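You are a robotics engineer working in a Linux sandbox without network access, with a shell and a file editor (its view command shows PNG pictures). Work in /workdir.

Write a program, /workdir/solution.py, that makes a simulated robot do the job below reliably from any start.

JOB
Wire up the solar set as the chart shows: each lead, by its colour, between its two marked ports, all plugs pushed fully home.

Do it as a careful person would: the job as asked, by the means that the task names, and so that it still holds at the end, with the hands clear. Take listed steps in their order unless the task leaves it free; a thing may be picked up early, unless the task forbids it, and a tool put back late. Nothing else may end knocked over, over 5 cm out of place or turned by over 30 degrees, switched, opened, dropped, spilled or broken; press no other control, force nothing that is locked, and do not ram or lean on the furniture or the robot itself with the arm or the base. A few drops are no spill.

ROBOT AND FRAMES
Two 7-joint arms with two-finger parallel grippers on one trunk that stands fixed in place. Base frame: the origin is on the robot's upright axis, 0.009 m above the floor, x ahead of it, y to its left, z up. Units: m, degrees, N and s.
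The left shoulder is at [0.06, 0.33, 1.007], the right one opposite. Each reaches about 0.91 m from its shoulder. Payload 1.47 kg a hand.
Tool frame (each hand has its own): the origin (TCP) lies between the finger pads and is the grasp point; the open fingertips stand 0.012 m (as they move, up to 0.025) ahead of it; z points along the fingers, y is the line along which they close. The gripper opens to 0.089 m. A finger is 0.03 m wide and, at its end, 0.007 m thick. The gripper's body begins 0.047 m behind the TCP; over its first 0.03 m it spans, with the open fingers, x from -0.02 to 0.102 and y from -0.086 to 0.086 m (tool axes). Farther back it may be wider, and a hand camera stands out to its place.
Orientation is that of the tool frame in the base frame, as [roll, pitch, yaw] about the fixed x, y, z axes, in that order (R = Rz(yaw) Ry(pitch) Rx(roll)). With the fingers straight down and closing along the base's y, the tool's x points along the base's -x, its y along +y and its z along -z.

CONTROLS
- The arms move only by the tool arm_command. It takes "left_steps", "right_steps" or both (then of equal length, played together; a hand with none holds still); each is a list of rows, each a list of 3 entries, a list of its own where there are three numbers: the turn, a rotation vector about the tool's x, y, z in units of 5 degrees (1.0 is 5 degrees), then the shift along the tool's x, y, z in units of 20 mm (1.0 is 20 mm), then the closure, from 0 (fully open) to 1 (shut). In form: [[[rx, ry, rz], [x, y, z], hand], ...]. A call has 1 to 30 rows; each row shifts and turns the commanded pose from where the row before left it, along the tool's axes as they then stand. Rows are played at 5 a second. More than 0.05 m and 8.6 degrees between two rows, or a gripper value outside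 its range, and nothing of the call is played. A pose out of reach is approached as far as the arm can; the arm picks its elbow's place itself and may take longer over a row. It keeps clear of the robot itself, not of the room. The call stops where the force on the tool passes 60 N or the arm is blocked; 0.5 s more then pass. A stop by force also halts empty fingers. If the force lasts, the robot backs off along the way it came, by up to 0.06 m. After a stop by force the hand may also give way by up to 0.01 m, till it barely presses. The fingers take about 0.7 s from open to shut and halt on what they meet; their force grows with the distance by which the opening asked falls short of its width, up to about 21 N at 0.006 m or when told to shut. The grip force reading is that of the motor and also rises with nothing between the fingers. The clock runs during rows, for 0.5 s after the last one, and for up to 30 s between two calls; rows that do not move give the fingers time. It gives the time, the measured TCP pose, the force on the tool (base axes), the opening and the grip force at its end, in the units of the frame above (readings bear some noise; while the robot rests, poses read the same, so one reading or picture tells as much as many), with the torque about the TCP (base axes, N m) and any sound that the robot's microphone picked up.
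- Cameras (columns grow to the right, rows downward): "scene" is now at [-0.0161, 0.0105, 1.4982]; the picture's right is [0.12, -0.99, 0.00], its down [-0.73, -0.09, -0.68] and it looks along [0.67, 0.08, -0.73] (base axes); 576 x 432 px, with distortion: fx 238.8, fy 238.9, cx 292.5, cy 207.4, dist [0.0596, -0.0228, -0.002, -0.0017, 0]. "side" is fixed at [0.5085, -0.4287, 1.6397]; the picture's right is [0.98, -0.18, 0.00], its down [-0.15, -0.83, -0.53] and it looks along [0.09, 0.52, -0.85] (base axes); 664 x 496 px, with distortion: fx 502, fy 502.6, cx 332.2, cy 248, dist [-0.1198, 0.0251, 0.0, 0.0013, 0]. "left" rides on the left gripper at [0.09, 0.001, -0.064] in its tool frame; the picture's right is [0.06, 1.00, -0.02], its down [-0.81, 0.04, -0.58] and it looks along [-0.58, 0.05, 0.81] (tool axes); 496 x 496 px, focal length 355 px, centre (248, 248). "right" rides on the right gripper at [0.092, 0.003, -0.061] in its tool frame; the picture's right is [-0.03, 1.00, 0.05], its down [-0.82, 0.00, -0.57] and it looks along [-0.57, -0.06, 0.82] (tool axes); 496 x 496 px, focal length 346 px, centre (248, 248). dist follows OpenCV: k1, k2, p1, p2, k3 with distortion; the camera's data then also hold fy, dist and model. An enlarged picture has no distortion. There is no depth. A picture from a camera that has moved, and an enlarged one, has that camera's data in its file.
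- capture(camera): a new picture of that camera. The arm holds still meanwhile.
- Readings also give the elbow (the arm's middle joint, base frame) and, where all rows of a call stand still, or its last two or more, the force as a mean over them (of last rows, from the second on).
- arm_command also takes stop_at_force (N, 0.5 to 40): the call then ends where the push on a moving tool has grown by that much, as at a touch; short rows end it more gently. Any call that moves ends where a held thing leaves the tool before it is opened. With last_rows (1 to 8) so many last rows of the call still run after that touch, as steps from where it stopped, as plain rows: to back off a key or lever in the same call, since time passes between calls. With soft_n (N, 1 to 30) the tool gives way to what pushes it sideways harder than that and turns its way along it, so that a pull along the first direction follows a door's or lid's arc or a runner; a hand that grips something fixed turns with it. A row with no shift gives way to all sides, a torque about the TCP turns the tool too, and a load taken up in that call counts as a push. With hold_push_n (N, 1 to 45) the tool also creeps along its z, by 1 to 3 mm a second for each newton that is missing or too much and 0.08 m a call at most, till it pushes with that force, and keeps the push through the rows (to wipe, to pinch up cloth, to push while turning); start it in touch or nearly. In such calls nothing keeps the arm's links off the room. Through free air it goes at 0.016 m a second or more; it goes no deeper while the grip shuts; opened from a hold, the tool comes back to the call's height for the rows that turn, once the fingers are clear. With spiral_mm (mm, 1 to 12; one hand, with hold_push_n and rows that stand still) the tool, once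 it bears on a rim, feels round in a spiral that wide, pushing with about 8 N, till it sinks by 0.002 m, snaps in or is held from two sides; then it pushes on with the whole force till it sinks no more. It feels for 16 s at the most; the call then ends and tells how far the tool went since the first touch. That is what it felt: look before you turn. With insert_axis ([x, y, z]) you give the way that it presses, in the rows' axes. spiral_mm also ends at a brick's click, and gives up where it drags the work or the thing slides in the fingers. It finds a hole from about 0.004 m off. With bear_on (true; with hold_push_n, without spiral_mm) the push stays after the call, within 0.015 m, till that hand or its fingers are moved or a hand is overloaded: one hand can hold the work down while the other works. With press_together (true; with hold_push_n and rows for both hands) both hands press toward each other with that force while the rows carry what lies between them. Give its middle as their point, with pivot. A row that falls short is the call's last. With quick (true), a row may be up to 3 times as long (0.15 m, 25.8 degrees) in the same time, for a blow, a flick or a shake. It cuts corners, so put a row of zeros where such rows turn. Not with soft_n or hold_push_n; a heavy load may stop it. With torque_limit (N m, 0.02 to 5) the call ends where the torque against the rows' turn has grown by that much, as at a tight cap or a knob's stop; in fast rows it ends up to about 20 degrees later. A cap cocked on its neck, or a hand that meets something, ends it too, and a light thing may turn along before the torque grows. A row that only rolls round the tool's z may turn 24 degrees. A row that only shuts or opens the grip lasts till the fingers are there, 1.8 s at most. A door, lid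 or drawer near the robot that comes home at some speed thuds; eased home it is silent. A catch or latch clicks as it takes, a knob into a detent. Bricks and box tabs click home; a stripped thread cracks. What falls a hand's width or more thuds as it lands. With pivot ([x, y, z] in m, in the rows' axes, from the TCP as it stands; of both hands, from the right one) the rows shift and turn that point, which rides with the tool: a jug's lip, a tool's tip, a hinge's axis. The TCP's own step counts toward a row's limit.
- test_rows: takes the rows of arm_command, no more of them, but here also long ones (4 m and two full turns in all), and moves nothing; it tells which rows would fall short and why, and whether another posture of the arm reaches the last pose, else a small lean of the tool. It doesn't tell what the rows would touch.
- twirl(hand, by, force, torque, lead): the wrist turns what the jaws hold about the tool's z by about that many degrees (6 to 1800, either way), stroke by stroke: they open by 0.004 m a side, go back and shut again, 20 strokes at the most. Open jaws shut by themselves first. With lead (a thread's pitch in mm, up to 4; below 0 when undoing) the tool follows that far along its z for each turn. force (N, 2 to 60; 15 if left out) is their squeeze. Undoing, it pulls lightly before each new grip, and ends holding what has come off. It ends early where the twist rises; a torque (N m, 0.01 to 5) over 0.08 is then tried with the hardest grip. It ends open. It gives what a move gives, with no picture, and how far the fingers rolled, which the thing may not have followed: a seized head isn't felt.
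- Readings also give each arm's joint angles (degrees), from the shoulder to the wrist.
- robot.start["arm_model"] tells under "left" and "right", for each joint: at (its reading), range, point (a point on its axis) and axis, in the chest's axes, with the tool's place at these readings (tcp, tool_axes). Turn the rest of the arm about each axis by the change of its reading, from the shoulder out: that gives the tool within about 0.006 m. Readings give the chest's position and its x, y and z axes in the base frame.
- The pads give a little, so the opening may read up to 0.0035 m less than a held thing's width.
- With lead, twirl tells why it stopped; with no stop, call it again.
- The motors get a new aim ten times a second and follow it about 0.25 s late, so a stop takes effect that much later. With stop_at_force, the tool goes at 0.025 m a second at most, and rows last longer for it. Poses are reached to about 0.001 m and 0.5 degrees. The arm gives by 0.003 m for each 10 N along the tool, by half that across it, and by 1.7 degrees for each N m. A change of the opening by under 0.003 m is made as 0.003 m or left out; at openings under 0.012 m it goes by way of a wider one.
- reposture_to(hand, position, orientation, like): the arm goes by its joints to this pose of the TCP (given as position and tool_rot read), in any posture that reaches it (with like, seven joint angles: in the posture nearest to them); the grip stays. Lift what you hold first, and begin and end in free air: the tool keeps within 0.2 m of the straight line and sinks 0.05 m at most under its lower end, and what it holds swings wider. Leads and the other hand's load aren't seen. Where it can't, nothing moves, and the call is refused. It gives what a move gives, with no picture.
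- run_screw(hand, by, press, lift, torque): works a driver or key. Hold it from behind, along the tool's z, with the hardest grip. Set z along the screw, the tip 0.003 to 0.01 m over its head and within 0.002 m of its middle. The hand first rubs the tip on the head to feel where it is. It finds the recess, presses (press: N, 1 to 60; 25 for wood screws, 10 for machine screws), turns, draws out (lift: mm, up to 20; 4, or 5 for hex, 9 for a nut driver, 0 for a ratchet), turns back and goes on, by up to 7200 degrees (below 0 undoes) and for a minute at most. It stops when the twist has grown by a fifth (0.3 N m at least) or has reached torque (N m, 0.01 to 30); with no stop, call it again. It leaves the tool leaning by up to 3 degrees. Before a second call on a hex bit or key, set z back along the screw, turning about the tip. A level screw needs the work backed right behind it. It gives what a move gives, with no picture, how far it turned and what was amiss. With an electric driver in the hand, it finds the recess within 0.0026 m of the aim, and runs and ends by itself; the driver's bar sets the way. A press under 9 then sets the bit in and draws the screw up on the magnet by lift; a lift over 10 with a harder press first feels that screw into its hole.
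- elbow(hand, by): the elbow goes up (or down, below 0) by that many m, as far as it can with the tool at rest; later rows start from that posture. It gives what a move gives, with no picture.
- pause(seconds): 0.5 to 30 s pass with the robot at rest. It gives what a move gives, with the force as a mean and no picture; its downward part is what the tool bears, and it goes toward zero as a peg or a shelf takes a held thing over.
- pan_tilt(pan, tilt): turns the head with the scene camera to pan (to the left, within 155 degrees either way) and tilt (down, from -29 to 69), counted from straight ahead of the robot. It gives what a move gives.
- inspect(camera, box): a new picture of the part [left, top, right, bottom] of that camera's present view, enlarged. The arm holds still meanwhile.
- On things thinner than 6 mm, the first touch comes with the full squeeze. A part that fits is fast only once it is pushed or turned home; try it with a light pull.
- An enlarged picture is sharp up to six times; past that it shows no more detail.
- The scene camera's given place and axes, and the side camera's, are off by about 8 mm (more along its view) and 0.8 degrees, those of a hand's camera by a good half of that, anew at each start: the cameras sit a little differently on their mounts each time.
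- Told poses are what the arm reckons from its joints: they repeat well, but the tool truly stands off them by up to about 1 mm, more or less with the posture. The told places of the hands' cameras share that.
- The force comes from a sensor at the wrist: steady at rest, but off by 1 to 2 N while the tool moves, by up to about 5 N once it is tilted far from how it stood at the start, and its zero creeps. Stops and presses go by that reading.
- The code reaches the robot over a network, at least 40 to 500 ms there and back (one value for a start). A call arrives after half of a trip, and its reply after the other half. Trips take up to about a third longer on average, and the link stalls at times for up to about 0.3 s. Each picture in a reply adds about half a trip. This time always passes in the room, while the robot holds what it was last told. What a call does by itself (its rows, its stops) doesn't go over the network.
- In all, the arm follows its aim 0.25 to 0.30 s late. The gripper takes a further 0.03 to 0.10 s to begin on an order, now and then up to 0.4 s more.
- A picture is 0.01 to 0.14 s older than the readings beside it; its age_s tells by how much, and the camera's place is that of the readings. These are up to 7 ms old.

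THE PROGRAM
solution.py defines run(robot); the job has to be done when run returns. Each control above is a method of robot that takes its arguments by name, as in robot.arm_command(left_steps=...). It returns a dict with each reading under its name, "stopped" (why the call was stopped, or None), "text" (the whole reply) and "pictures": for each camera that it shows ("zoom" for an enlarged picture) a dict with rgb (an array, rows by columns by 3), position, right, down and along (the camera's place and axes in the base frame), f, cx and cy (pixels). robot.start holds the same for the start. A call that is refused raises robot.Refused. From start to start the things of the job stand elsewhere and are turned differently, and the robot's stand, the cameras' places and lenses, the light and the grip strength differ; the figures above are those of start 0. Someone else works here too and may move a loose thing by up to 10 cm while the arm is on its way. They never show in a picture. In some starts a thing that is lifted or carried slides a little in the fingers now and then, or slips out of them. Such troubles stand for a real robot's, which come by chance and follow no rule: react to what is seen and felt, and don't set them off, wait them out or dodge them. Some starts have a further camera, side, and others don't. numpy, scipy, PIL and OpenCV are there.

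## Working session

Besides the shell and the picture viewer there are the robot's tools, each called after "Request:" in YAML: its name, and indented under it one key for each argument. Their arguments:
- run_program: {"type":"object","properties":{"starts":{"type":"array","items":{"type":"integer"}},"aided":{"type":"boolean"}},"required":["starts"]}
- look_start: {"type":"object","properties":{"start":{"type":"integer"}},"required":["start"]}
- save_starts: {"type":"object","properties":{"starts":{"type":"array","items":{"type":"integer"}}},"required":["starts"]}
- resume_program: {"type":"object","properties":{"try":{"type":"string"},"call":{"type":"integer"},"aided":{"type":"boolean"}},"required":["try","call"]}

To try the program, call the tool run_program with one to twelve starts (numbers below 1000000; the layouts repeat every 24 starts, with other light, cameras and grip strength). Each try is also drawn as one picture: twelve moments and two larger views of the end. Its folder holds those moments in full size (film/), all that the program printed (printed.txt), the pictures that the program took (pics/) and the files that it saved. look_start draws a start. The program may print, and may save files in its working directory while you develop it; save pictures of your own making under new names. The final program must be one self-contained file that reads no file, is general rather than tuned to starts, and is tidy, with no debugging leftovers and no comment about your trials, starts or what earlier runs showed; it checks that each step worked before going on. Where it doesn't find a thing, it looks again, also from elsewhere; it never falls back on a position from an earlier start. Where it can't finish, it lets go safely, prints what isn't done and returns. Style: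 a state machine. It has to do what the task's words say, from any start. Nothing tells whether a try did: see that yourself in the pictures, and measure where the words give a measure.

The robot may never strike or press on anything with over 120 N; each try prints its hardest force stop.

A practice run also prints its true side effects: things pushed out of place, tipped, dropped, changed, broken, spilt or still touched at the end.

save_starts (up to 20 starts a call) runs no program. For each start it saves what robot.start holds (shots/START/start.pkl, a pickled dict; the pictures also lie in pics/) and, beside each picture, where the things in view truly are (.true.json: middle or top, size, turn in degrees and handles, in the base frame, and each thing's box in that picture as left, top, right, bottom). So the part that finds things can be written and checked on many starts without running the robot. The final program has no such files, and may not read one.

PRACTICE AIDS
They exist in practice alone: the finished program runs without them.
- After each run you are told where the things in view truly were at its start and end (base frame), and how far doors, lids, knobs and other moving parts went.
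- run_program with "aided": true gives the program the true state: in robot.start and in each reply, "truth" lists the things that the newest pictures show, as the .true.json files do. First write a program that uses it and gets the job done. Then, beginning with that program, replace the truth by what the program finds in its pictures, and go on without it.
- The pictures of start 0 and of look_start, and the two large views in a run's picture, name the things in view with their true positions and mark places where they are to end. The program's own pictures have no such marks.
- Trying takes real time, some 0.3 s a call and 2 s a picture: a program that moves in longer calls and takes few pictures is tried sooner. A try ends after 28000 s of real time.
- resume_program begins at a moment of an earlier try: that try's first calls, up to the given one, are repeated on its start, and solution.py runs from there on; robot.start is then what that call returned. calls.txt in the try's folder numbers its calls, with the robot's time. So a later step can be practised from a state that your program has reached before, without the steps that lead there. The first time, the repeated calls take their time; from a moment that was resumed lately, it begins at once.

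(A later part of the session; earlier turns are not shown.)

Request:
run_program:
  starts: [50,51,52,53,56,58,64,65,66]

```text
start 50: the program ran to its end; ended at 1964 s after 1247 calls; force stops 0; side effects: none; picture: runs/032_start50/film.png
truly, at the start (base frame, m): yellow lead middle [0.559, 0.527, 0.737]; yellow plug middle [0.521, 0.654, 0.74], turned -7.0 degrees; yellow plug middle [0.644, 0.421, 0.74], turned -170.0 degrees; red lead middle [0.561, 0.458, 0.739]; red plug middle [0.605, 0.593, 0.74], turned -28.0 degrees; red plug middle [0.58, 0.322, 0.74], turned -146.0 degrees; blue lead middle [0.555, 0.147, 0.736]; blue plug middle [0.496, 0.402, 0.74], turned -26.0 degrees; blue plug middle [0.607, -0.122, 0.74], turned -173.0 degrees; green lead middle [0.637, 0.0, 0.737]; green plug middle [0.632, 0.194, 0.74], turned 16.0 degrees; green plug middle [0.691, -0.181, 0.74], turned -144.0 degrees; black lead middle [0.639, 0.095, 0.74]; black plug middle [0.69, 0.22, 0.738], turned -12.0 degrees; black plug middle [0.689, -0.008, 0.739], turned -116.0 degrees
truly, at the end (base frame, m): yellow lead middle [0.555, 0.522, 0.759]; yellow plug middle [0.606, 0.615, 0.773], turned -76.0 degrees; yellow plug middle [0.635, 0.477, 0.773], turned -77.0 degrees; red lead middle [0.57, 0.309, 0.749]; red plug middle [0.542, 0.406, 0.743], turned -6.0 degrees; red plug middle [0.67, 0.327, 0.772], turned -76.0 degrees; blue lead middle [0.625, 0.056, 0.748]; blue plug middle [0.681, 0.279, 0.773], turned -77.0 degrees; blue plug middle [0.77, -0.122, 0.772], turned -78.0 degrees; green lead middle [0.639, 0.091, 0.753]; green plug middle [0.692, 0.229, 0.773], turned -77.0 degrees; green plug middle [0.746, -0.014, 0.773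], turned -78.0 degrees; black lead middle [0.636, 0.111, 0.762]; black plug middle [0.703, 0.18, 0.773], turned -76.0 degrees; black plug middle [0.722, 0.083, 0.772], turned -77.0 degrees
Not done: the red lead is not home in CHARGE CONTROLLER BATTERY.

start 51: the program ran to its end; ended at 1196 s after 1019 calls; force stops 0; side effects: none; picture: runs/032_start51/film.png
truly, at the start (base frame, m): yellow lead middle [0.662, -0.147, 0.753]; yellow plug middle [0.755, -0.04, 0.756], turned -41.0 degrees; yellow plug middle [0.581, -0.257, 0.756], turned 114.0 degrees; red lead middle [0.677, -0.161, 0.753]; red plug middle [0.77, -0.066, 0.756], turned -60.0 degrees; red plug middle [0.65, -0.296, 0.756], turned 179.0 degrees; blue lead middle [0.452, -0.344, 0.751]; blue plug middle [0.591, -0.158, 0.756], turned -97.0 degrees; blue plug middle [0.287, -0.533, 0.756], turned 111.0 degrees; green lead middle [0.395, -0.524, 0.752]; green plug middle [0.531, -0.381, 0.756], turned -35.0 degrees; green plug middle [0.238, -0.644, 0.756], turned 127.0 degrees; black lead middle [0.411, -0.554, 0.752]; black plug middle [0.531, -0.467, 0.754], turned -64.0 degrees; black plug middle [0.329, -0.675, 0.754], turned 158.0 degrees
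truly, at the end (base frame, m): yellow lead middle [0.729, -0.114, 0.776]; yellow plug middle [0.831, -0.1, 0.789], turned -127.0 degrees; yellow plug middle [0.745, -0.211, 0.789], turned -128.0 degrees; red lead middle [0.621, -0.246, 0.78]; red plug middle [0.709, -0.258, 0.789], turned -128.0 degrees; red plug middle [0.653, -0.332, 0.789], turned -127.0 degrees; blue lead middle [0.414, -0.474, 0.765]; blue plug middle [0.621, -0.373, 0.789], turned -128.0 degrees; blue plug middle [0.37, -0.698, 0.789], turned -128.0 degrees; green lead middle [0.446, -0.461, 0.77]; green plug middle [0.589, -0.414, 0.789], turned -127.0 degrees; green plug middle [0.437, -0.611, 0.789], turned -128.0 degrees; black lead middle [0.461, -0.447, 0.781]; black plug middle [0.558, -0.454, 0.789], turned -130.0 degrees; black plug middle [0.497, -0.531, 0.789], turned -127.0 degrees

start 52: the program ran to its end; ended at 1999 s after 1245 calls; force stops 0; side effects: none; picture: runs/032_start52/film.png
truly, at the start (base frame, m): yellow lead middle [0.652, 0.193, 0.743]; yellow plug middle [0.679, 0.334, 0.746], turned 5.0 degrees; yellow plug middle [0.625, 0.049, 0.746], turned 173.0 degrees; red lead middle [0.677, 0.038, 0.743]; red plug middle [0.676, 0.182, 0.746], turned 14.0 degrees; red plug middle [0.651, -0.104, 0.746], turned 156.0 degrees; blue lead middle [0.527, 0.01, 0.743]; blue plug middle [0.591, 0.262, 0.746], turned -66.0 degrees; blue plug middle [0.524, -0.256, 0.746], turned -137.0 degrees; green lead middle [0.562, -0.242, 0.743]; green plug middle [0.563, -0.043, 0.746], turned 1.0 degrees; green plug middle [0.528, -0.438, 0.746], turned 175.0 degrees; black lead middle [0.625, -0.33, 0.743]; black plug middle [0.673, -0.189, 0.745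], turned -17.0 degrees; black plug middle [0.579, -0.471, 0.745], turned 172.0 degrees
truly, at the end (base frame, m): yellow lead middle [0.656, 0.219, 0.767]; yellow plug middle [0.737, 0.277, 0.779], turned -98.0 degrees; yellow plug middle [0.718, 0.139, 0.78], turned -98.0 degrees; red lead middle [0.627, 0.05, 0.769]; red plug middle [0.709, 0.08, 0.78], turned -98.0 degrees; red plug middle [0.696, -0.013, 0.78], turned -98.0 degrees; blue lead middle [0.473, -0.425, 0.671]; blue plug middle [0.428, -0.409, 0.416], turned 135.0 degrees; blue plug middle [0.629, -0.47, 0.779], turned -98.0 degrees; green lead middle [0.581, -0.225, 0.76]; green plug middle [0.682, -0.114, 0.78], turned -97.0 degrees; green plug middle [0.646, -0.361, 0.78], turned -98.0 degrees; black lead middle [0.587, -0.213, 0.77]; black plug middle [0.674, -0.165, 0.78], turned -98.0 degrees; black plug middle [0.657, -0.263, 0.78], turned -94.0 degrees
Not done: the blue lead is not home in HOUSE BATTERY FAN.

start 53: the program ran to its end; ended at 1702 s after 1218 calls; force stops 0; side effects: none; picture: runs/032_start53/film.png
truly, at the start (base frame, m): yellow lead middle [0.745, -0.105, 0.737]; yellow plug middle [0.852, -0.007, 0.738], turned -48.0 degrees; yellow plug middle [0.643, -0.207, 0.739], turned 136.0 degrees; red lead middle [0.702, -0.158, 0.738]; red plug middle [0.765, -0.03, 0.738], turned -21.0 degrees; red plug middle [0.641, -0.286, 0.738], turned 143.0 degrees; blue lead middle [0.602, -0.326, 0.735]; blue plug middle [0.678, -0.073, 0.738], turned -36.0 degrees; blue plug middle [0.493, -0.57, 0.738], turned 132.0 degrees; green lead middle [0.403, -0.485, 0.735]; green plug middle [0.553, -0.367, 0.738], turned -61.0 degrees; green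 plug middle [0.34, -0.659, 0.738], turned 178.0 degrees; black lead middle [0.405, -0.564, 0.735]; black plug middle [0.485, -0.455, 0.736], turned -51.0 degrees; black plug middle [0.437, -0.682, 0.737], turned -139.0 degrees
truly, at the end (base frame, m): yellow lead middle [0.735, -0.11, 0.774]; yellow plug middle [0.836, -0.092, 0.771], turned -8.0 degrees; yellow plug middle [0.754, -0.209, 0.77], turned -125.0 degrees; red lead middle [0.684, -0.239, 0.771]; red plug middle [0.722, -0.253, 0.769], turned -128.0 degrees; red plug middle [0.667, -0.337, 0.769], turned -127.0 degrees; blue lead middle [0.448, -0.487, 0.747]; blue plug middle [0.639, -0.377, 0.77], turned -125.0 degrees; blue plug middle [0.404, -0.712, 0.769], turned -125.0 degrees; green lead middle [0.471, -0.473, 0.75]; green plug middle [0.611, -0.417, 0.769], turned -124.0 degrees; green plug middle [0.467, -0.622, 0.769], turned -125.0 degrees; black lead middle [0.483, -0.453, 0.763]; black plug middle [0.584, -0.456, 0.769], turned -125.0 degrees; black plug middle [0.517, -0.534, 0.776], turned -124.0 degrees

start 56: the program ran to its end; ended at 1302 s after 1033 calls; force stops 0; side effects: none; picture: runs/032_start56/film.png
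truly, at the start (base frame, m): yellow lead middle [0.575, -0.258, 0.74]; yellow plug middle [0.592, -0.12, 0.743], turned -4.0 degrees; yellow plug middle [0.498, -0.331, 0.743], turned 97.0 degrees; red lead middle [0.602, -0.311, 0.74]; red plug middle [0.711, -0.215, 0.743], turned -45.0 degrees; red plug middle [0.484, -0.396, 0.743], turned 124.0 degrees; blue lead middle [0.385, -0.405, 0.739]; blue plug middle [0.566, -0.184, 0.743], turned -40.0 degrees; blue plug middle [0.191, -0.615, 0.743], turned 138.0 degrees; green lead middle [0.307, -0.583, 0.74]; green plug middle [0.438, -0.437, 0.743], turned -33.0 degrees; green plug middle [0.142, -0.693, 0.743], turned 115.0 degrees; black lead middle [0.364, -0.608, 0.739]; black plug middle [0.437, -0.487, 0.741], turned -18.0 degrees; black plug middle [0.261, -0.71, 0.741], turned 140.0 degrees
truly, at the end (base frame, m): yellow lead middle [0.667, -0.183, 0.766]; yellow plug middle [0.762, -0.181, 0.776], turned -130.0 degrees; yellow plug middle [0.671, -0.288, 0.775], turned -130.0 degrees; red lead middle [0.547, -0.315, 0.767]; red plug middle [0.634, -0.333, 0.776], turned -130.0 degrees; red plug middle [0.573, -0.406, 0.776], turned -130.0 degrees; blue lead middle [0.331, -0.535, 0.752]; blue plug middle [0.541, -0.445, 0.776], turned -130.0 degrees; blue plug middle [0.276, -0.758, 0.776], turned -130.0 degrees; green lead middle [0.362, -0.527, 0.757]; green plug middle [0.508, -0.484, 0.776], turned -129.0 degrees; green plug middle [0.347, -0.674, 0.776], turned -131.0 degrees; black lead middle [0.377, -0.514, 0.767]; black plug middle [0.476, -0.522, 0.775], turned -131.0 degrees; black plug middle [0.408, -0.595, 0.778], turned -129.0 degrees

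start 58: the program ran to its end; ended at 1299 s after 1031 calls; force stops 0; side effects: none; picture: runs/032_start58/film.png
truly, at the start (base frame, m): yellow lead middle [0.575, 0.143, 0.75]; yellow plug middle [0.567, 0.287, 0.752], turned 4.0 degrees; yellow plug middle [0.584, -0.002, 0.752], turned -177.0 degrees; red lead middle [0.674, 0.12, 0.75]; red plug middle [0.704, 0.248, 0.752], turned -30.0 degrees; red plug middle [0.675, -0.016, 0.752], turned 174.0 degrees; blue lead middle [0.586, -0.081, 0.749]; blue plug middle [0.624, 0.201, 0.752], turned -8.0 degrees; blue plug middle [0.542, -0.363, 0.752], turned 172.0 degrees; green lead middle [0.612, -0.31, 0.749]; green plug middle [0.688, -0.132, 0.752], turned -37.0 degrees; green plug middle [0.565, -0.493, 0.752], turned -175.0 degrees; black lead middle [0.601, -0.326, 0.75]; black plug middle [0.59, -0.183, 0.751], turned -13.0 degrees; black plug middle [0.642, -0.455, 0.751], turned 166.0 degrees
truly, at the end (base frame, m): yellow lead middle [0.642, 0.226, 0.776]; yellow plug middle [0.719, 0.289, 0.784], turned -94.0 degrees; yellow plug middle [0.707, 0.148, 0.784], turned -94.0 degrees; red lead middle [0.627, 0.058, 0.773]; red plug middle [0.703, 0.092, 0.784], turned -94.0 degrees; red plug middle [0.698, -0.007, 0.784], turned -94.0 degrees; blue lead middle [0.578, -0.252, 0.761]; blue plug middle [0.695, -0.056, 0.784], turned -94.0 degrees; blue plug middle [0.665, -0.464, 0.784], turned -94.0 degrees; green lead middle [0.602, -0.231, 0.765]; green plug middle [0.692, -0.104, 0.784], turned -94.0 degrees; green plug middle [0.673, -0.354, 0.784], turned -94.0 degrees; black lead middle [0.606, -0.206, 0.771]; black plug middle [0.688, -0.152, 0.784], turned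 -95.0 degrees; black plug middle [0.677, -0.254, 0.784], turned -95.0 degrees

start 64: the program ran to its end; ended at 2325 s after 1703 calls; force stops 0; side effects: none; picture: runs/032_start64/film.png
truly, at the start (base frame, m): yellow lead middle [0.684, 0.125, 0.741]; yellow plug middle [0.699, 0.27, 0.744], turned -6.0 degrees; yellow plug middle [0.669, -0.02, 0.744], turned 174.0 degrees; red lead middle [0.584, 0.082, 0.743]; red plug middle [0.656, 0.191, 0.744], turned -50.0 degrees; red plug middle [0.578, -0.055, 0.744], turned -169.0 degrees; blue lead middle [0.615, -0.01, 0.741]; blue plug middle [0.555, 0.262, 0.744], turned 29.0 degrees; blue plug middle [0.592, -0.285, 0.744], turned 161.0 degrees; green lead middle [0.529, -0.308, 0.741]; green plug middle [0.575, -0.113, 0.744], turned -13.0 degrees; green plug middle [0.483, -0.503, 0.744], turned 167.0 degrees; black lead middle [0.637, -0.259, 0.741]; black plug middle [0.657, -0.112, 0.742], turned -15.0 degrees; black plug middle [0.618, -0.401, 0.743], turned 143.0 degrees
truly, at the end (base frame, m): yellow lead middle [0.633, 0.209, 0.765]; yellow plug middle [0.713, 0.273, 0.777], turned -95.0 degrees; yellow plug middle [0.698, 0.133, 0.777], turned -96.0 degrees; red lead middle [0.613, 0.037, 0.76]; red plug middle [0.692, 0.075, 0.777], turned -96.0 degrees; red plug middle [0.684, -0.019, 0.777], turned -96.0 degrees; blue lead middle [0.559, -0.267, 0.753]; blue plug middle [0.679, -0.07, 0.777], turned -96.0 degrees; blue plug middle [0.637, -0.478, 0.777], turned -95.0 degrees; green lead middle [0.575, -0.233, 0.76]; green plug middle [0.673, -0.12, 0.777], turned -95.0 degrees; green plug middle [0.648, -0.368, 0.777], turned -96.0 degrees; black lead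 middle [0.57, -0.185, 0.752]; black plug middle [0.668, -0.17, 0.777], turned -96.0 degrees; black plug middle [0.62, -0.219, 0.746], turned 23.0 degrees
Not done: the black lead is not home in WEATHER RADIO POWER.

start 65: the program ran to its end; ended at 2043 s after 1288 calls; force stops 0; side effects: none; picture: runs/032_start65/film.png
truly, at the start (base frame, m): yellow lead middle [0.563, 0.35, 0.744]; yellow plug middle [0.621, 0.48, 0.747], turned -31.0 degrees; yellow plug middle [0.558, 0.21, 0.747], turned -163.0 degrees; red lead middle [0.621, 0.301, 0.744]; red plug middle [0.677, 0.433, 0.747], turned -29.0 degrees; red plug middle [0.581, 0.161, 0.747], turned 165.0 degrees; blue lead middle [0.664, -0.05, 0.744]; blue plug middle [0.656, 0.228, 0.747], turned 5.0 degrees; blue plug middle [0.574, -0.286, 0.747], turned 121.0 degrees; green lead middle [0.641, -0.169, 0.743]; green plug middle [0.565, 0.009, 0.747], turned 35.0 degrees; green plug middle [0.681, -0.362, 0.747], turned -168.0 degrees; black lead middle [0.651, -0.086, 0.745]; black plug middle [0.711, 0.047, 0.745], turned -14.0 degrees; black plug middle [0.586, -0.213, 0.746], turned -174.0 degrees
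truly, at the end (base frame, m): yellow lead middle [0.667, 0.351, 0.774]; yellow plug middle [0.73, 0.444, 0.779], turned -91.0 degrees; yellow plug middle [0.721, 0.303, 0.779], turned -91.0 degrees; red lead middle [0.639, 0.208, 0.77]; red plug middle [0.719, 0.246, 0.779], turned -93.0 degrees; red plug middle [0.714, 0.151, 0.779], turned -93.0 degrees; blue lead middle [0.604, -0.095, 0.758]; blue plug middle [0.712, 0.1, 0.779], turned -93.0 degrees; blue plug middle [0.689, -0.309, 0.779], turned -93.0 degrees; green lead middle [0.62, -0.079, 0.765]; green plug middle [0.709, 0.05, 0.779], turned -93.0 degrees; green plug middle [0.695, -0.199, 0.779], turned -94.0 degrees; black lead middle [0.622, -0.042, 0.764]; black plug middle [0.706, 0.001, 0.779], turned -97.0 degrees; black plug middle [0.693, -0.099, 0.784], turned -93.0 degrees

start 66: the program ran to its end; ended at 1385 s after 1124 calls; force stops 0; side effects: none; picture: runs/032_start66/film.png
truly, at the start (base frame, m): yellow lead middle [0.608, -0.201, 0.751]; yellow plug middle [0.715, -0.104, 0.753], turned -47.0 degrees; yellow plug middle [0.489, -0.283, 0.753], turned 117.0 degrees; red lead middle [0.629, -0.258, 0.751]; red plug middle [0.737, -0.198, 0.753], turned -20.0 degrees; red plug middle [0.5, -0.312, 0.753], turned 123.0 degrees; blue lead middle [0.462, -0.492, 0.75]; blue plug middle [0.659, -0.285, 0.753], turned -44.0 degrees; blue plug middle [0.263, -0.697, 0.753], turned 136.0 degrees; green lead middle [0.276, -0.494, 0.75]; green plug middle [0.405, -0.354, 0.753], turned -76.0 degrees; green plug middle [0.135, -0.627, 0.753], turned 111.0 degrees; black lead middle [0.4, -0.523, 0.75]; black plug middle [0.495, -0.41, 0.752], turned -29.0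 degrees; black plug middle [0.286, -0.617, 0.752], turned 130.0 degrees; red thumb nut middle [-0.037, -1.043, 0.757], turned -43.0 degrees
truly, at the end (base frame, m): yellow lead middle [0.66, -0.211, 0.787]; yellow plug middle [0.754, -0.207, 0.786], turned -134.0 degrees; yellow plug middle [0.656, -0.309, 0.786], turned -133.0 degrees; red lead middle [0.523, -0.35, 0.772]; red plug middle [0.616, -0.352, 0.786], turned -132.0 degrees; red plug middle [0.552, -0.422, 0.786], turned -133.0 degrees; blue lead middle [0.358, -0.542, 0.772]; blue plug middle [0.518, -0.458, 0.786], turned -134.0 degrees; blue plug middle [0.236, -0.757, 0.786], turned 46.0 degrees; green lead middle [0.337, -0.533, 0.771]; green plug middle [0.483, -0.495, 0.786], turned -133.0 degrees; green plug middle [0.311, -0.677, 0.786], turned -132.0 degrees; black lead middle [0.356, -0.517, 0.768]; black plug middle [0.449, -0.532, 0.786], turned -134.0 degrees; black plug middle [0.379, -0.603, 0.785], turned -132.0 degrees
```

```bash
cd /workdir && python3 tale.py 032 | cut -c1-700; tail runs/032*/printed.txt | grep -v -e '^$' -e '==>'
```

```text
50: 0dusb.bla 1dbat.red 2dsol.yel 3Tout 4Tusb 5Trad 6Tlam 7Tlan 8Tfan 9Tfan2 10Tsol 11Tcha 12Tbat!room 13dbat.red 14dbat.red 15Tbat!width 16Tbat!width 17dbat.P 18Tbat!width 19Tbat!width 20dbat.red 21Tbat!width 22Tbat!width 23dbat.red 24Tbat!width 25Tbat!width 26dbat.P 27Tbat!width 28Tbat!width 29dbat.P 30Tbat!width 31Tbat!width
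51: 0Tusb 1Trad rim5!into 2Trad 3Tlam 4Tlan 5Tfan2 6Tfan 7Tcha 8Tbat 9Tout rim3 10dsol.P 11dsol.P 12dsol.yel 13dsol.yel 14dsol.yel 15Tsol!down 16Tsol
52: 0dbat.P 1dcha.red 2drad.bla 3Tbat 4Tout 5Tcha 6Tsol!room 7Trad 8Tusb 9Tlam 10Tlan 11Tsol!room 12Tfan2 13dfan.blu 14dfan.blu 15dfan.blu 16dfan.blu 17dfan!lost 18Tsol!room 19dsol.yel 20Tsol 21dfan!lost 22dfan!lost 23dfan.blu 24dfan!lost 25dfan!lost 26dfan.blu 27dfan!lost 28dfan.blu 29dfan.blu 30dfan!lost 31dfan!lost 32dfan.blu 33dfan.blu 34dfan!lost 35dfan.blu
53: 0dsol.P 1drad.bla 2dfan2.blu 3Tusb 4dfan2.blu 5Trad!room 6Tbat 7Tcha 8Trad!room 9Tout rim5!into 10dsol.yel 11Trad!room 12Tsol rim 13Trad!room 14Tout rim5!into 15Tout rim 16Trad!room 17drad.bla 18Trad rim 19Tlam 20Tlan 21Tfan2 22Tfan
56: 0dusb.P 1dbat.red 2Tcha rim 3Tbat 4Tout rim5!into 5Tusb 6Trad 7Tlam 8Tlan 9Tfan2 10Tfan rim 11Tsol rim 12Tout rim5!into 13Tout
58: 0dlam.gre 1drad.bla 2dcha.red 3Tcha 4Tbat 5Trad 6Tusb!room 7Tout 8Tusb!room 9dusb.P^ 10Tusb!room 11dusb.P^ 12Tusb!room 13Tsol!room 14dsol.yel 15Tsol 16Tusb!room 17dusb.bla 18Tusb 19Tlam 20Tlan 21Tfan2 22Tfan!room 23dfan.blu 24Tfan
64: 0drad.bla 1dout.yel 2Trad 3Tusb!room 4Tbat 5dsol.yel 6Tcha 7Tout 8Tsol!room 9Tusb!room 10dusb.P 11Tusb 12Tlam 13Tlan 14Tsol!room 15dsol.blu 16dfan2.P 17Tfan2 18Tfan!room {m} 19Tsol!room 20dfan.blu 21Tfan 22Tsol!room 23dsol.yel 24Tsol!width 25Tsol {heard: pop} PRESS!there is no plug in WEATHER RADIO POWER 27Trad!width 28Trad!width 29drad.bla 30Trad!width 31Trad!width 32drad.P 33Trad!width 34Trad!width 35drad.P 36Trad!width 37Trad!width 38drad.P 39Trad!width 40Trad!width 41drad.P 42Trad!width 43Trad!width 44drad.P
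65: 0dlan.gre 1dlam.P 2drad.bla 3dlam.gre 4dlam.gre 5dfan2.P 6dusb.bla 7Tsol 8Tout 9Tusb 10Trad rim5!into 11Trad rim4 12Tlan 13Tlam {m} rim {m} rim {m} rim {m} rim {m} rim!into 14Tlam rim 15Tfan2 16Tfan 17Tcha 18Tbat!along 19Tbat!room 20dbat.red!along 21dbat.red 22Tbat
66: 0dusb.P 1dfan2.blu 2dfan.blu 3dbat.red 4Trad {m} 5Tusb!room 6Tsol 7Tusb!room 8Tout 9Tusb!room 10dusb.blu 11Tusb 12Tlam!width 13Tlan 14Tlam 15Tfan2!room 16Tcha!room 17dcha.P^ 18Tcha 19dbat.yel 20dbat.red 21Tbat!width 22Tbat 23Tfan 24Tfan2!room 25dfan2.gre!along 26dfan2.gre 27Tfan2
Not done: the red lead is not home in CHARGE CONTROLLER BATTERY.
Not done: the blue lead is not home in HOUSE BATTERY FAN.
Not done: the black lead is not home in WEATHER RADIO POWER.
```

```bash
cd /workdir && wc -l src/* && cat build.sh && cat src/10_*.py
```

```text
   209 src/10_geometry.py
   288 src/20_robot.py
    40 src/30_row.py
   260 src/32_ports.py
   228 src/40_leads.py
   356 src/50_bench.py
   196 src/60_grips.py
   629 src/70_machine.py
    94 src/dbg.py
  2300 total
cd /workdir; cat src/10*.py src/dbg.py src/[2-7]*.py > solution.py; python3 -c "import solution" 2>&1 | tail -5
"""Wires up the solar set: reads the chart, finds the ports, then plugs in each lead."""
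import contextlib
import functools
import itertools
import re
from dataclasses import dataclass, field

import cv2
import numpy as np
from PIL import Image, ImageDraw, ImageFont
from scipy import ndimage
from scipy.optimize import least_squares, linear_sum_assignment, minimize
from scipy.signal import fftconvolve
from scipy.sparse import csgraph
from scipy.spatial.transform import Rotation

UP = np.array([0.0, 0.0, 1.0])
MM = 0.001


class Setback(Exception):
    """A step did not work; the state machine recovers and tries another way."""


# ---------------------------------------------------------------- geometry

def unit(v):
    return np.asarray(v, float) / np.linalg.norm(v)


def ahead(heading):
    """The level unit vector of a heading in degrees."""
    a = np.radians(heading)
    return np.array([np.cos(a), np.sin(a), 0.0])


def leftward(heading):
    return ahead(heading + 90)


def heading_of(v):
    return float(np.degrees(np.arctan2(v[1], v[0])))


def wrap(angle):
    return (angle + 180) % 360 - 180


def at_height(point, z):
    return np.array([point[0], point[1], z])


def level_distance(a, b):
    return float(np.hypot(a[0] - b[0], a[1] - b[1]))


def tool_axes(heading, tilt, roll=0.0):
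    """Tool axes with the fingers leaning from straight down toward the heading, camera on top."""
    lean = Rotation.from_euler('ZXY', [heading, roll, -tilt], degrees=True).as_matrix()
    return lean @ np.diag([1.0, -1.0, -1.0])


def turn_between(a, b):
    """The rotation vector in degrees, in the axes a, that turns the axes a into the axes b."""
    return Rotation.from_matrix(a.T @ b).as_rotvec(degrees=True)


def floats(values):
    return [float(v) for v in values]


def meeting_point(rays):
    """The point nearest to all rays, each given as (origin, unit direction)."""
    across = [np.eye(3) - np.outer(d, d) for _, d in rays]
    return np.linalg.solve(sum(across), sum(m @ o for m, (o, _) in zip(across, rays)))


class View:
    """A picture with its camera. `fix` is a shift and turn of the camera in its own axes."""

    def __init__(self, picture, fix=None):
        self.rgb = np.asarray(picture['rgb'])
        self.told_origin = np.asarray(picture['position'], float)
        told = np.array([picture['right'], picture['down'], picture['along']], float).T
        self.told_axes = Rotation.from_matrix(told).as_matrix()
        self.focal = np.array([picture['f'], picture.get('fy', picture['f'])], float)
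        self.centre = np.array([picture['cx'], picture['cy']], float) - 0.5
        self.dist = np.asarray(picture['dist'], float) if picture.get('dist') is not None else None
        self.size = np.array(self.rgb.shape[1::-1])
        self.correct(np.zeros(6) if fix is None else fix)

    def correct(self, fix):
        self.origin = self.told_origin + self.told_axes @ fix[:3]
        self.axes = self.told_axes @ Rotation.from_rotvec(fix[3:]).as_matrix()
        return self

    def project(self, points):
        c = (np.asarray(points, float) - self.origin) @ self.axes
        depth = np.maximum(c[..., 2], 1e-4)
        x, y = c[..., 0] / depth, c[..., 1] / depth
        if self.dist is not None:
            k1, k2, p1, p2, k3 = self.dist
            r = np.minimum(x * x + y * y, 3.0)
            gain = 1 + k1 * r + k2 * r ** 2 + k3 * r ** 3
            x, y = (x * gain + 2 * p1 * x * y + p2 * (r + 2 * x * x),
                    y * gain + 2 * p2 * x * y + p1 * (r + 2 * y * y))
        return np.stack([x, y], -1) * self.focal + self.centre

    def ray(self, pixel):
        xy = (np.asarray(pixel, float) - self.centre) / self.focal
        if self.dist is not None:
            xy = cv2.undistortPoints(xy.reshape(1, 1, 2), np.eye(3), self.dist).ravel()
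        return self.origin, unit(self.axes @ np.append(xy, 1.0))

    def on_plane(self, pixel, point, normal=UP):
        origin, direction = self.ray(pixel)
        return origin + direction * ((point - origin) @ normal) / (direction @ normal)

    def shows(self, points, margin=0):
        pixels = self.project(points)
        return bool(np.all(pixels >= margin) and np.all(pixels <= self.size - 1 - margin))

    def sample(self, points):
        """The colours at a grid of points, and which of them lie inside the picture."""
        pixels = self.project(points).astype(np.float32)
        row, col = pixels.shape[0] // 2, pixels.shape[1] // 2
        stride = min(np.linalg.norm(pixels[row, col] - pixels[row, col - 1]),
                     np.linalg.norm(pixels[row, col] - pixels[row - 1, col]))
        source = self.rgb.astype(np.float32)
        if 1.3 < stride < 20:
            source = cv2.GaussianBlur(source, (0, 0), 0.4 * float(stride))
        colours = cv2.remap(source, pixels, None, cv2.INTER_LINEAR, borderMode=cv2.BORDER_REPLICATE)
        return colours, np.all((pixels >= 0) & (pixels <= self.size - 1), -1)


class Sheet:
    """A flat grid of points in the room, onto which pictures are redrawn true to scale."""

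    def __init__(self, middle, right, down, width, height, step):
        self.right, self.down, self.step = right, down, step
        self.shape = (int(height / step) | 1, int(width / step) | 1)
        self.corner = middle - (right * (self.shape[1] // 2) + down * (self.shape[0] // 2)) * step
        rows, cols = np.indices(self.shape)
        self.points = self.point(cols[..., None], rows[..., None])

    def point(self, col, row):
        return self.corner + (self.right * col + self.down * row) * self.step

    def cell(self, points):
        """Column and row of points."""
        offset = (np.asarray(points) - self.corner) / self.step
        return np.stack([offset @ self.right, offset @ self.down], -1)

    def read(self, layer, points, outside=0.0):
        """The values of a layer drawn on this sheet at some points."""
        cells = self.cell(np.atleast_2d(points))
        return ndimage.map_coordinates(layer, [cells[..., 1], cells[..., 0]], np.float32,
                                       order=1, cval=outside)

    def stroke(self, points, width):
        """A layer with a line of that width through the points."""
        return cv2.polylines(np.zeros(self.shape, np.float32), [np.int32(np.round(self.cell(points)))], False, 1.0,
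                             int(round(width / self.step)))

    def draw(self, views):
        """A mosaic of the views, and where any of them shows the sheet."""
        total = np.zeros(self.shape + (3,), np.float32)
        weights = np.zeros(self.shape, np.float32)
        for view in views:
            colours, inside = view.sample(self.points)
            pixels = view.project(self.points)
            border = np.minimum(pixels, view.size - 1 - pixels).min(-1)
            weight = (inside * (np.clip(border, 0, 30) + 0.1)).astype(np.float32)
            total += colours * weight[..., None]
            weights += weight
        seen = weights > 0
        image = total / np.maximum(weights, 1e-6)[..., None]
        if seen.any():
            image[~seen] = np.median(image[seen], 0)
        return image, seen


def disc(radius):
    size = 2 * int(round(radius)) + 1
    return cv2.getStructuringElement(cv2.MORPH_ELLIPSE, (size, size))


def opened(mask, radius):
    return cv2.morphologyEx(mask.astype(np.uint8), cv2.MORPH_OPEN, disc(radius)) > 0


def closed(mask, radius):
    return cv2.morphologyEx(mask.astype(np.uint8), cv2.MORPH_CLOSE, disc(radius)) > 0


def grown(mask, radius):
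    return cv2.dilate(mask.astype(np.uint8), disc(radius)) > 0


def peaks(score, spacing, floor, count):
    """The highest local maxima of a score map as (value, column, row)."""
    rows, cols = np.nonzero((score == ndimage.maximum_filter(score, spacing)) & (score > floor))
    return sorted(zip(score[rows, cols], cols, rows), reverse=True)[:count]


def hue_and_saturation(rgb, white):
    hsv = cv2.cvtColor(((rgb + 2.0) / (white + 2.0)).astype(np.float32), cv2.COLOR_RGB2HSV)
    return hsv[..., 0], hsv[..., 1]
```

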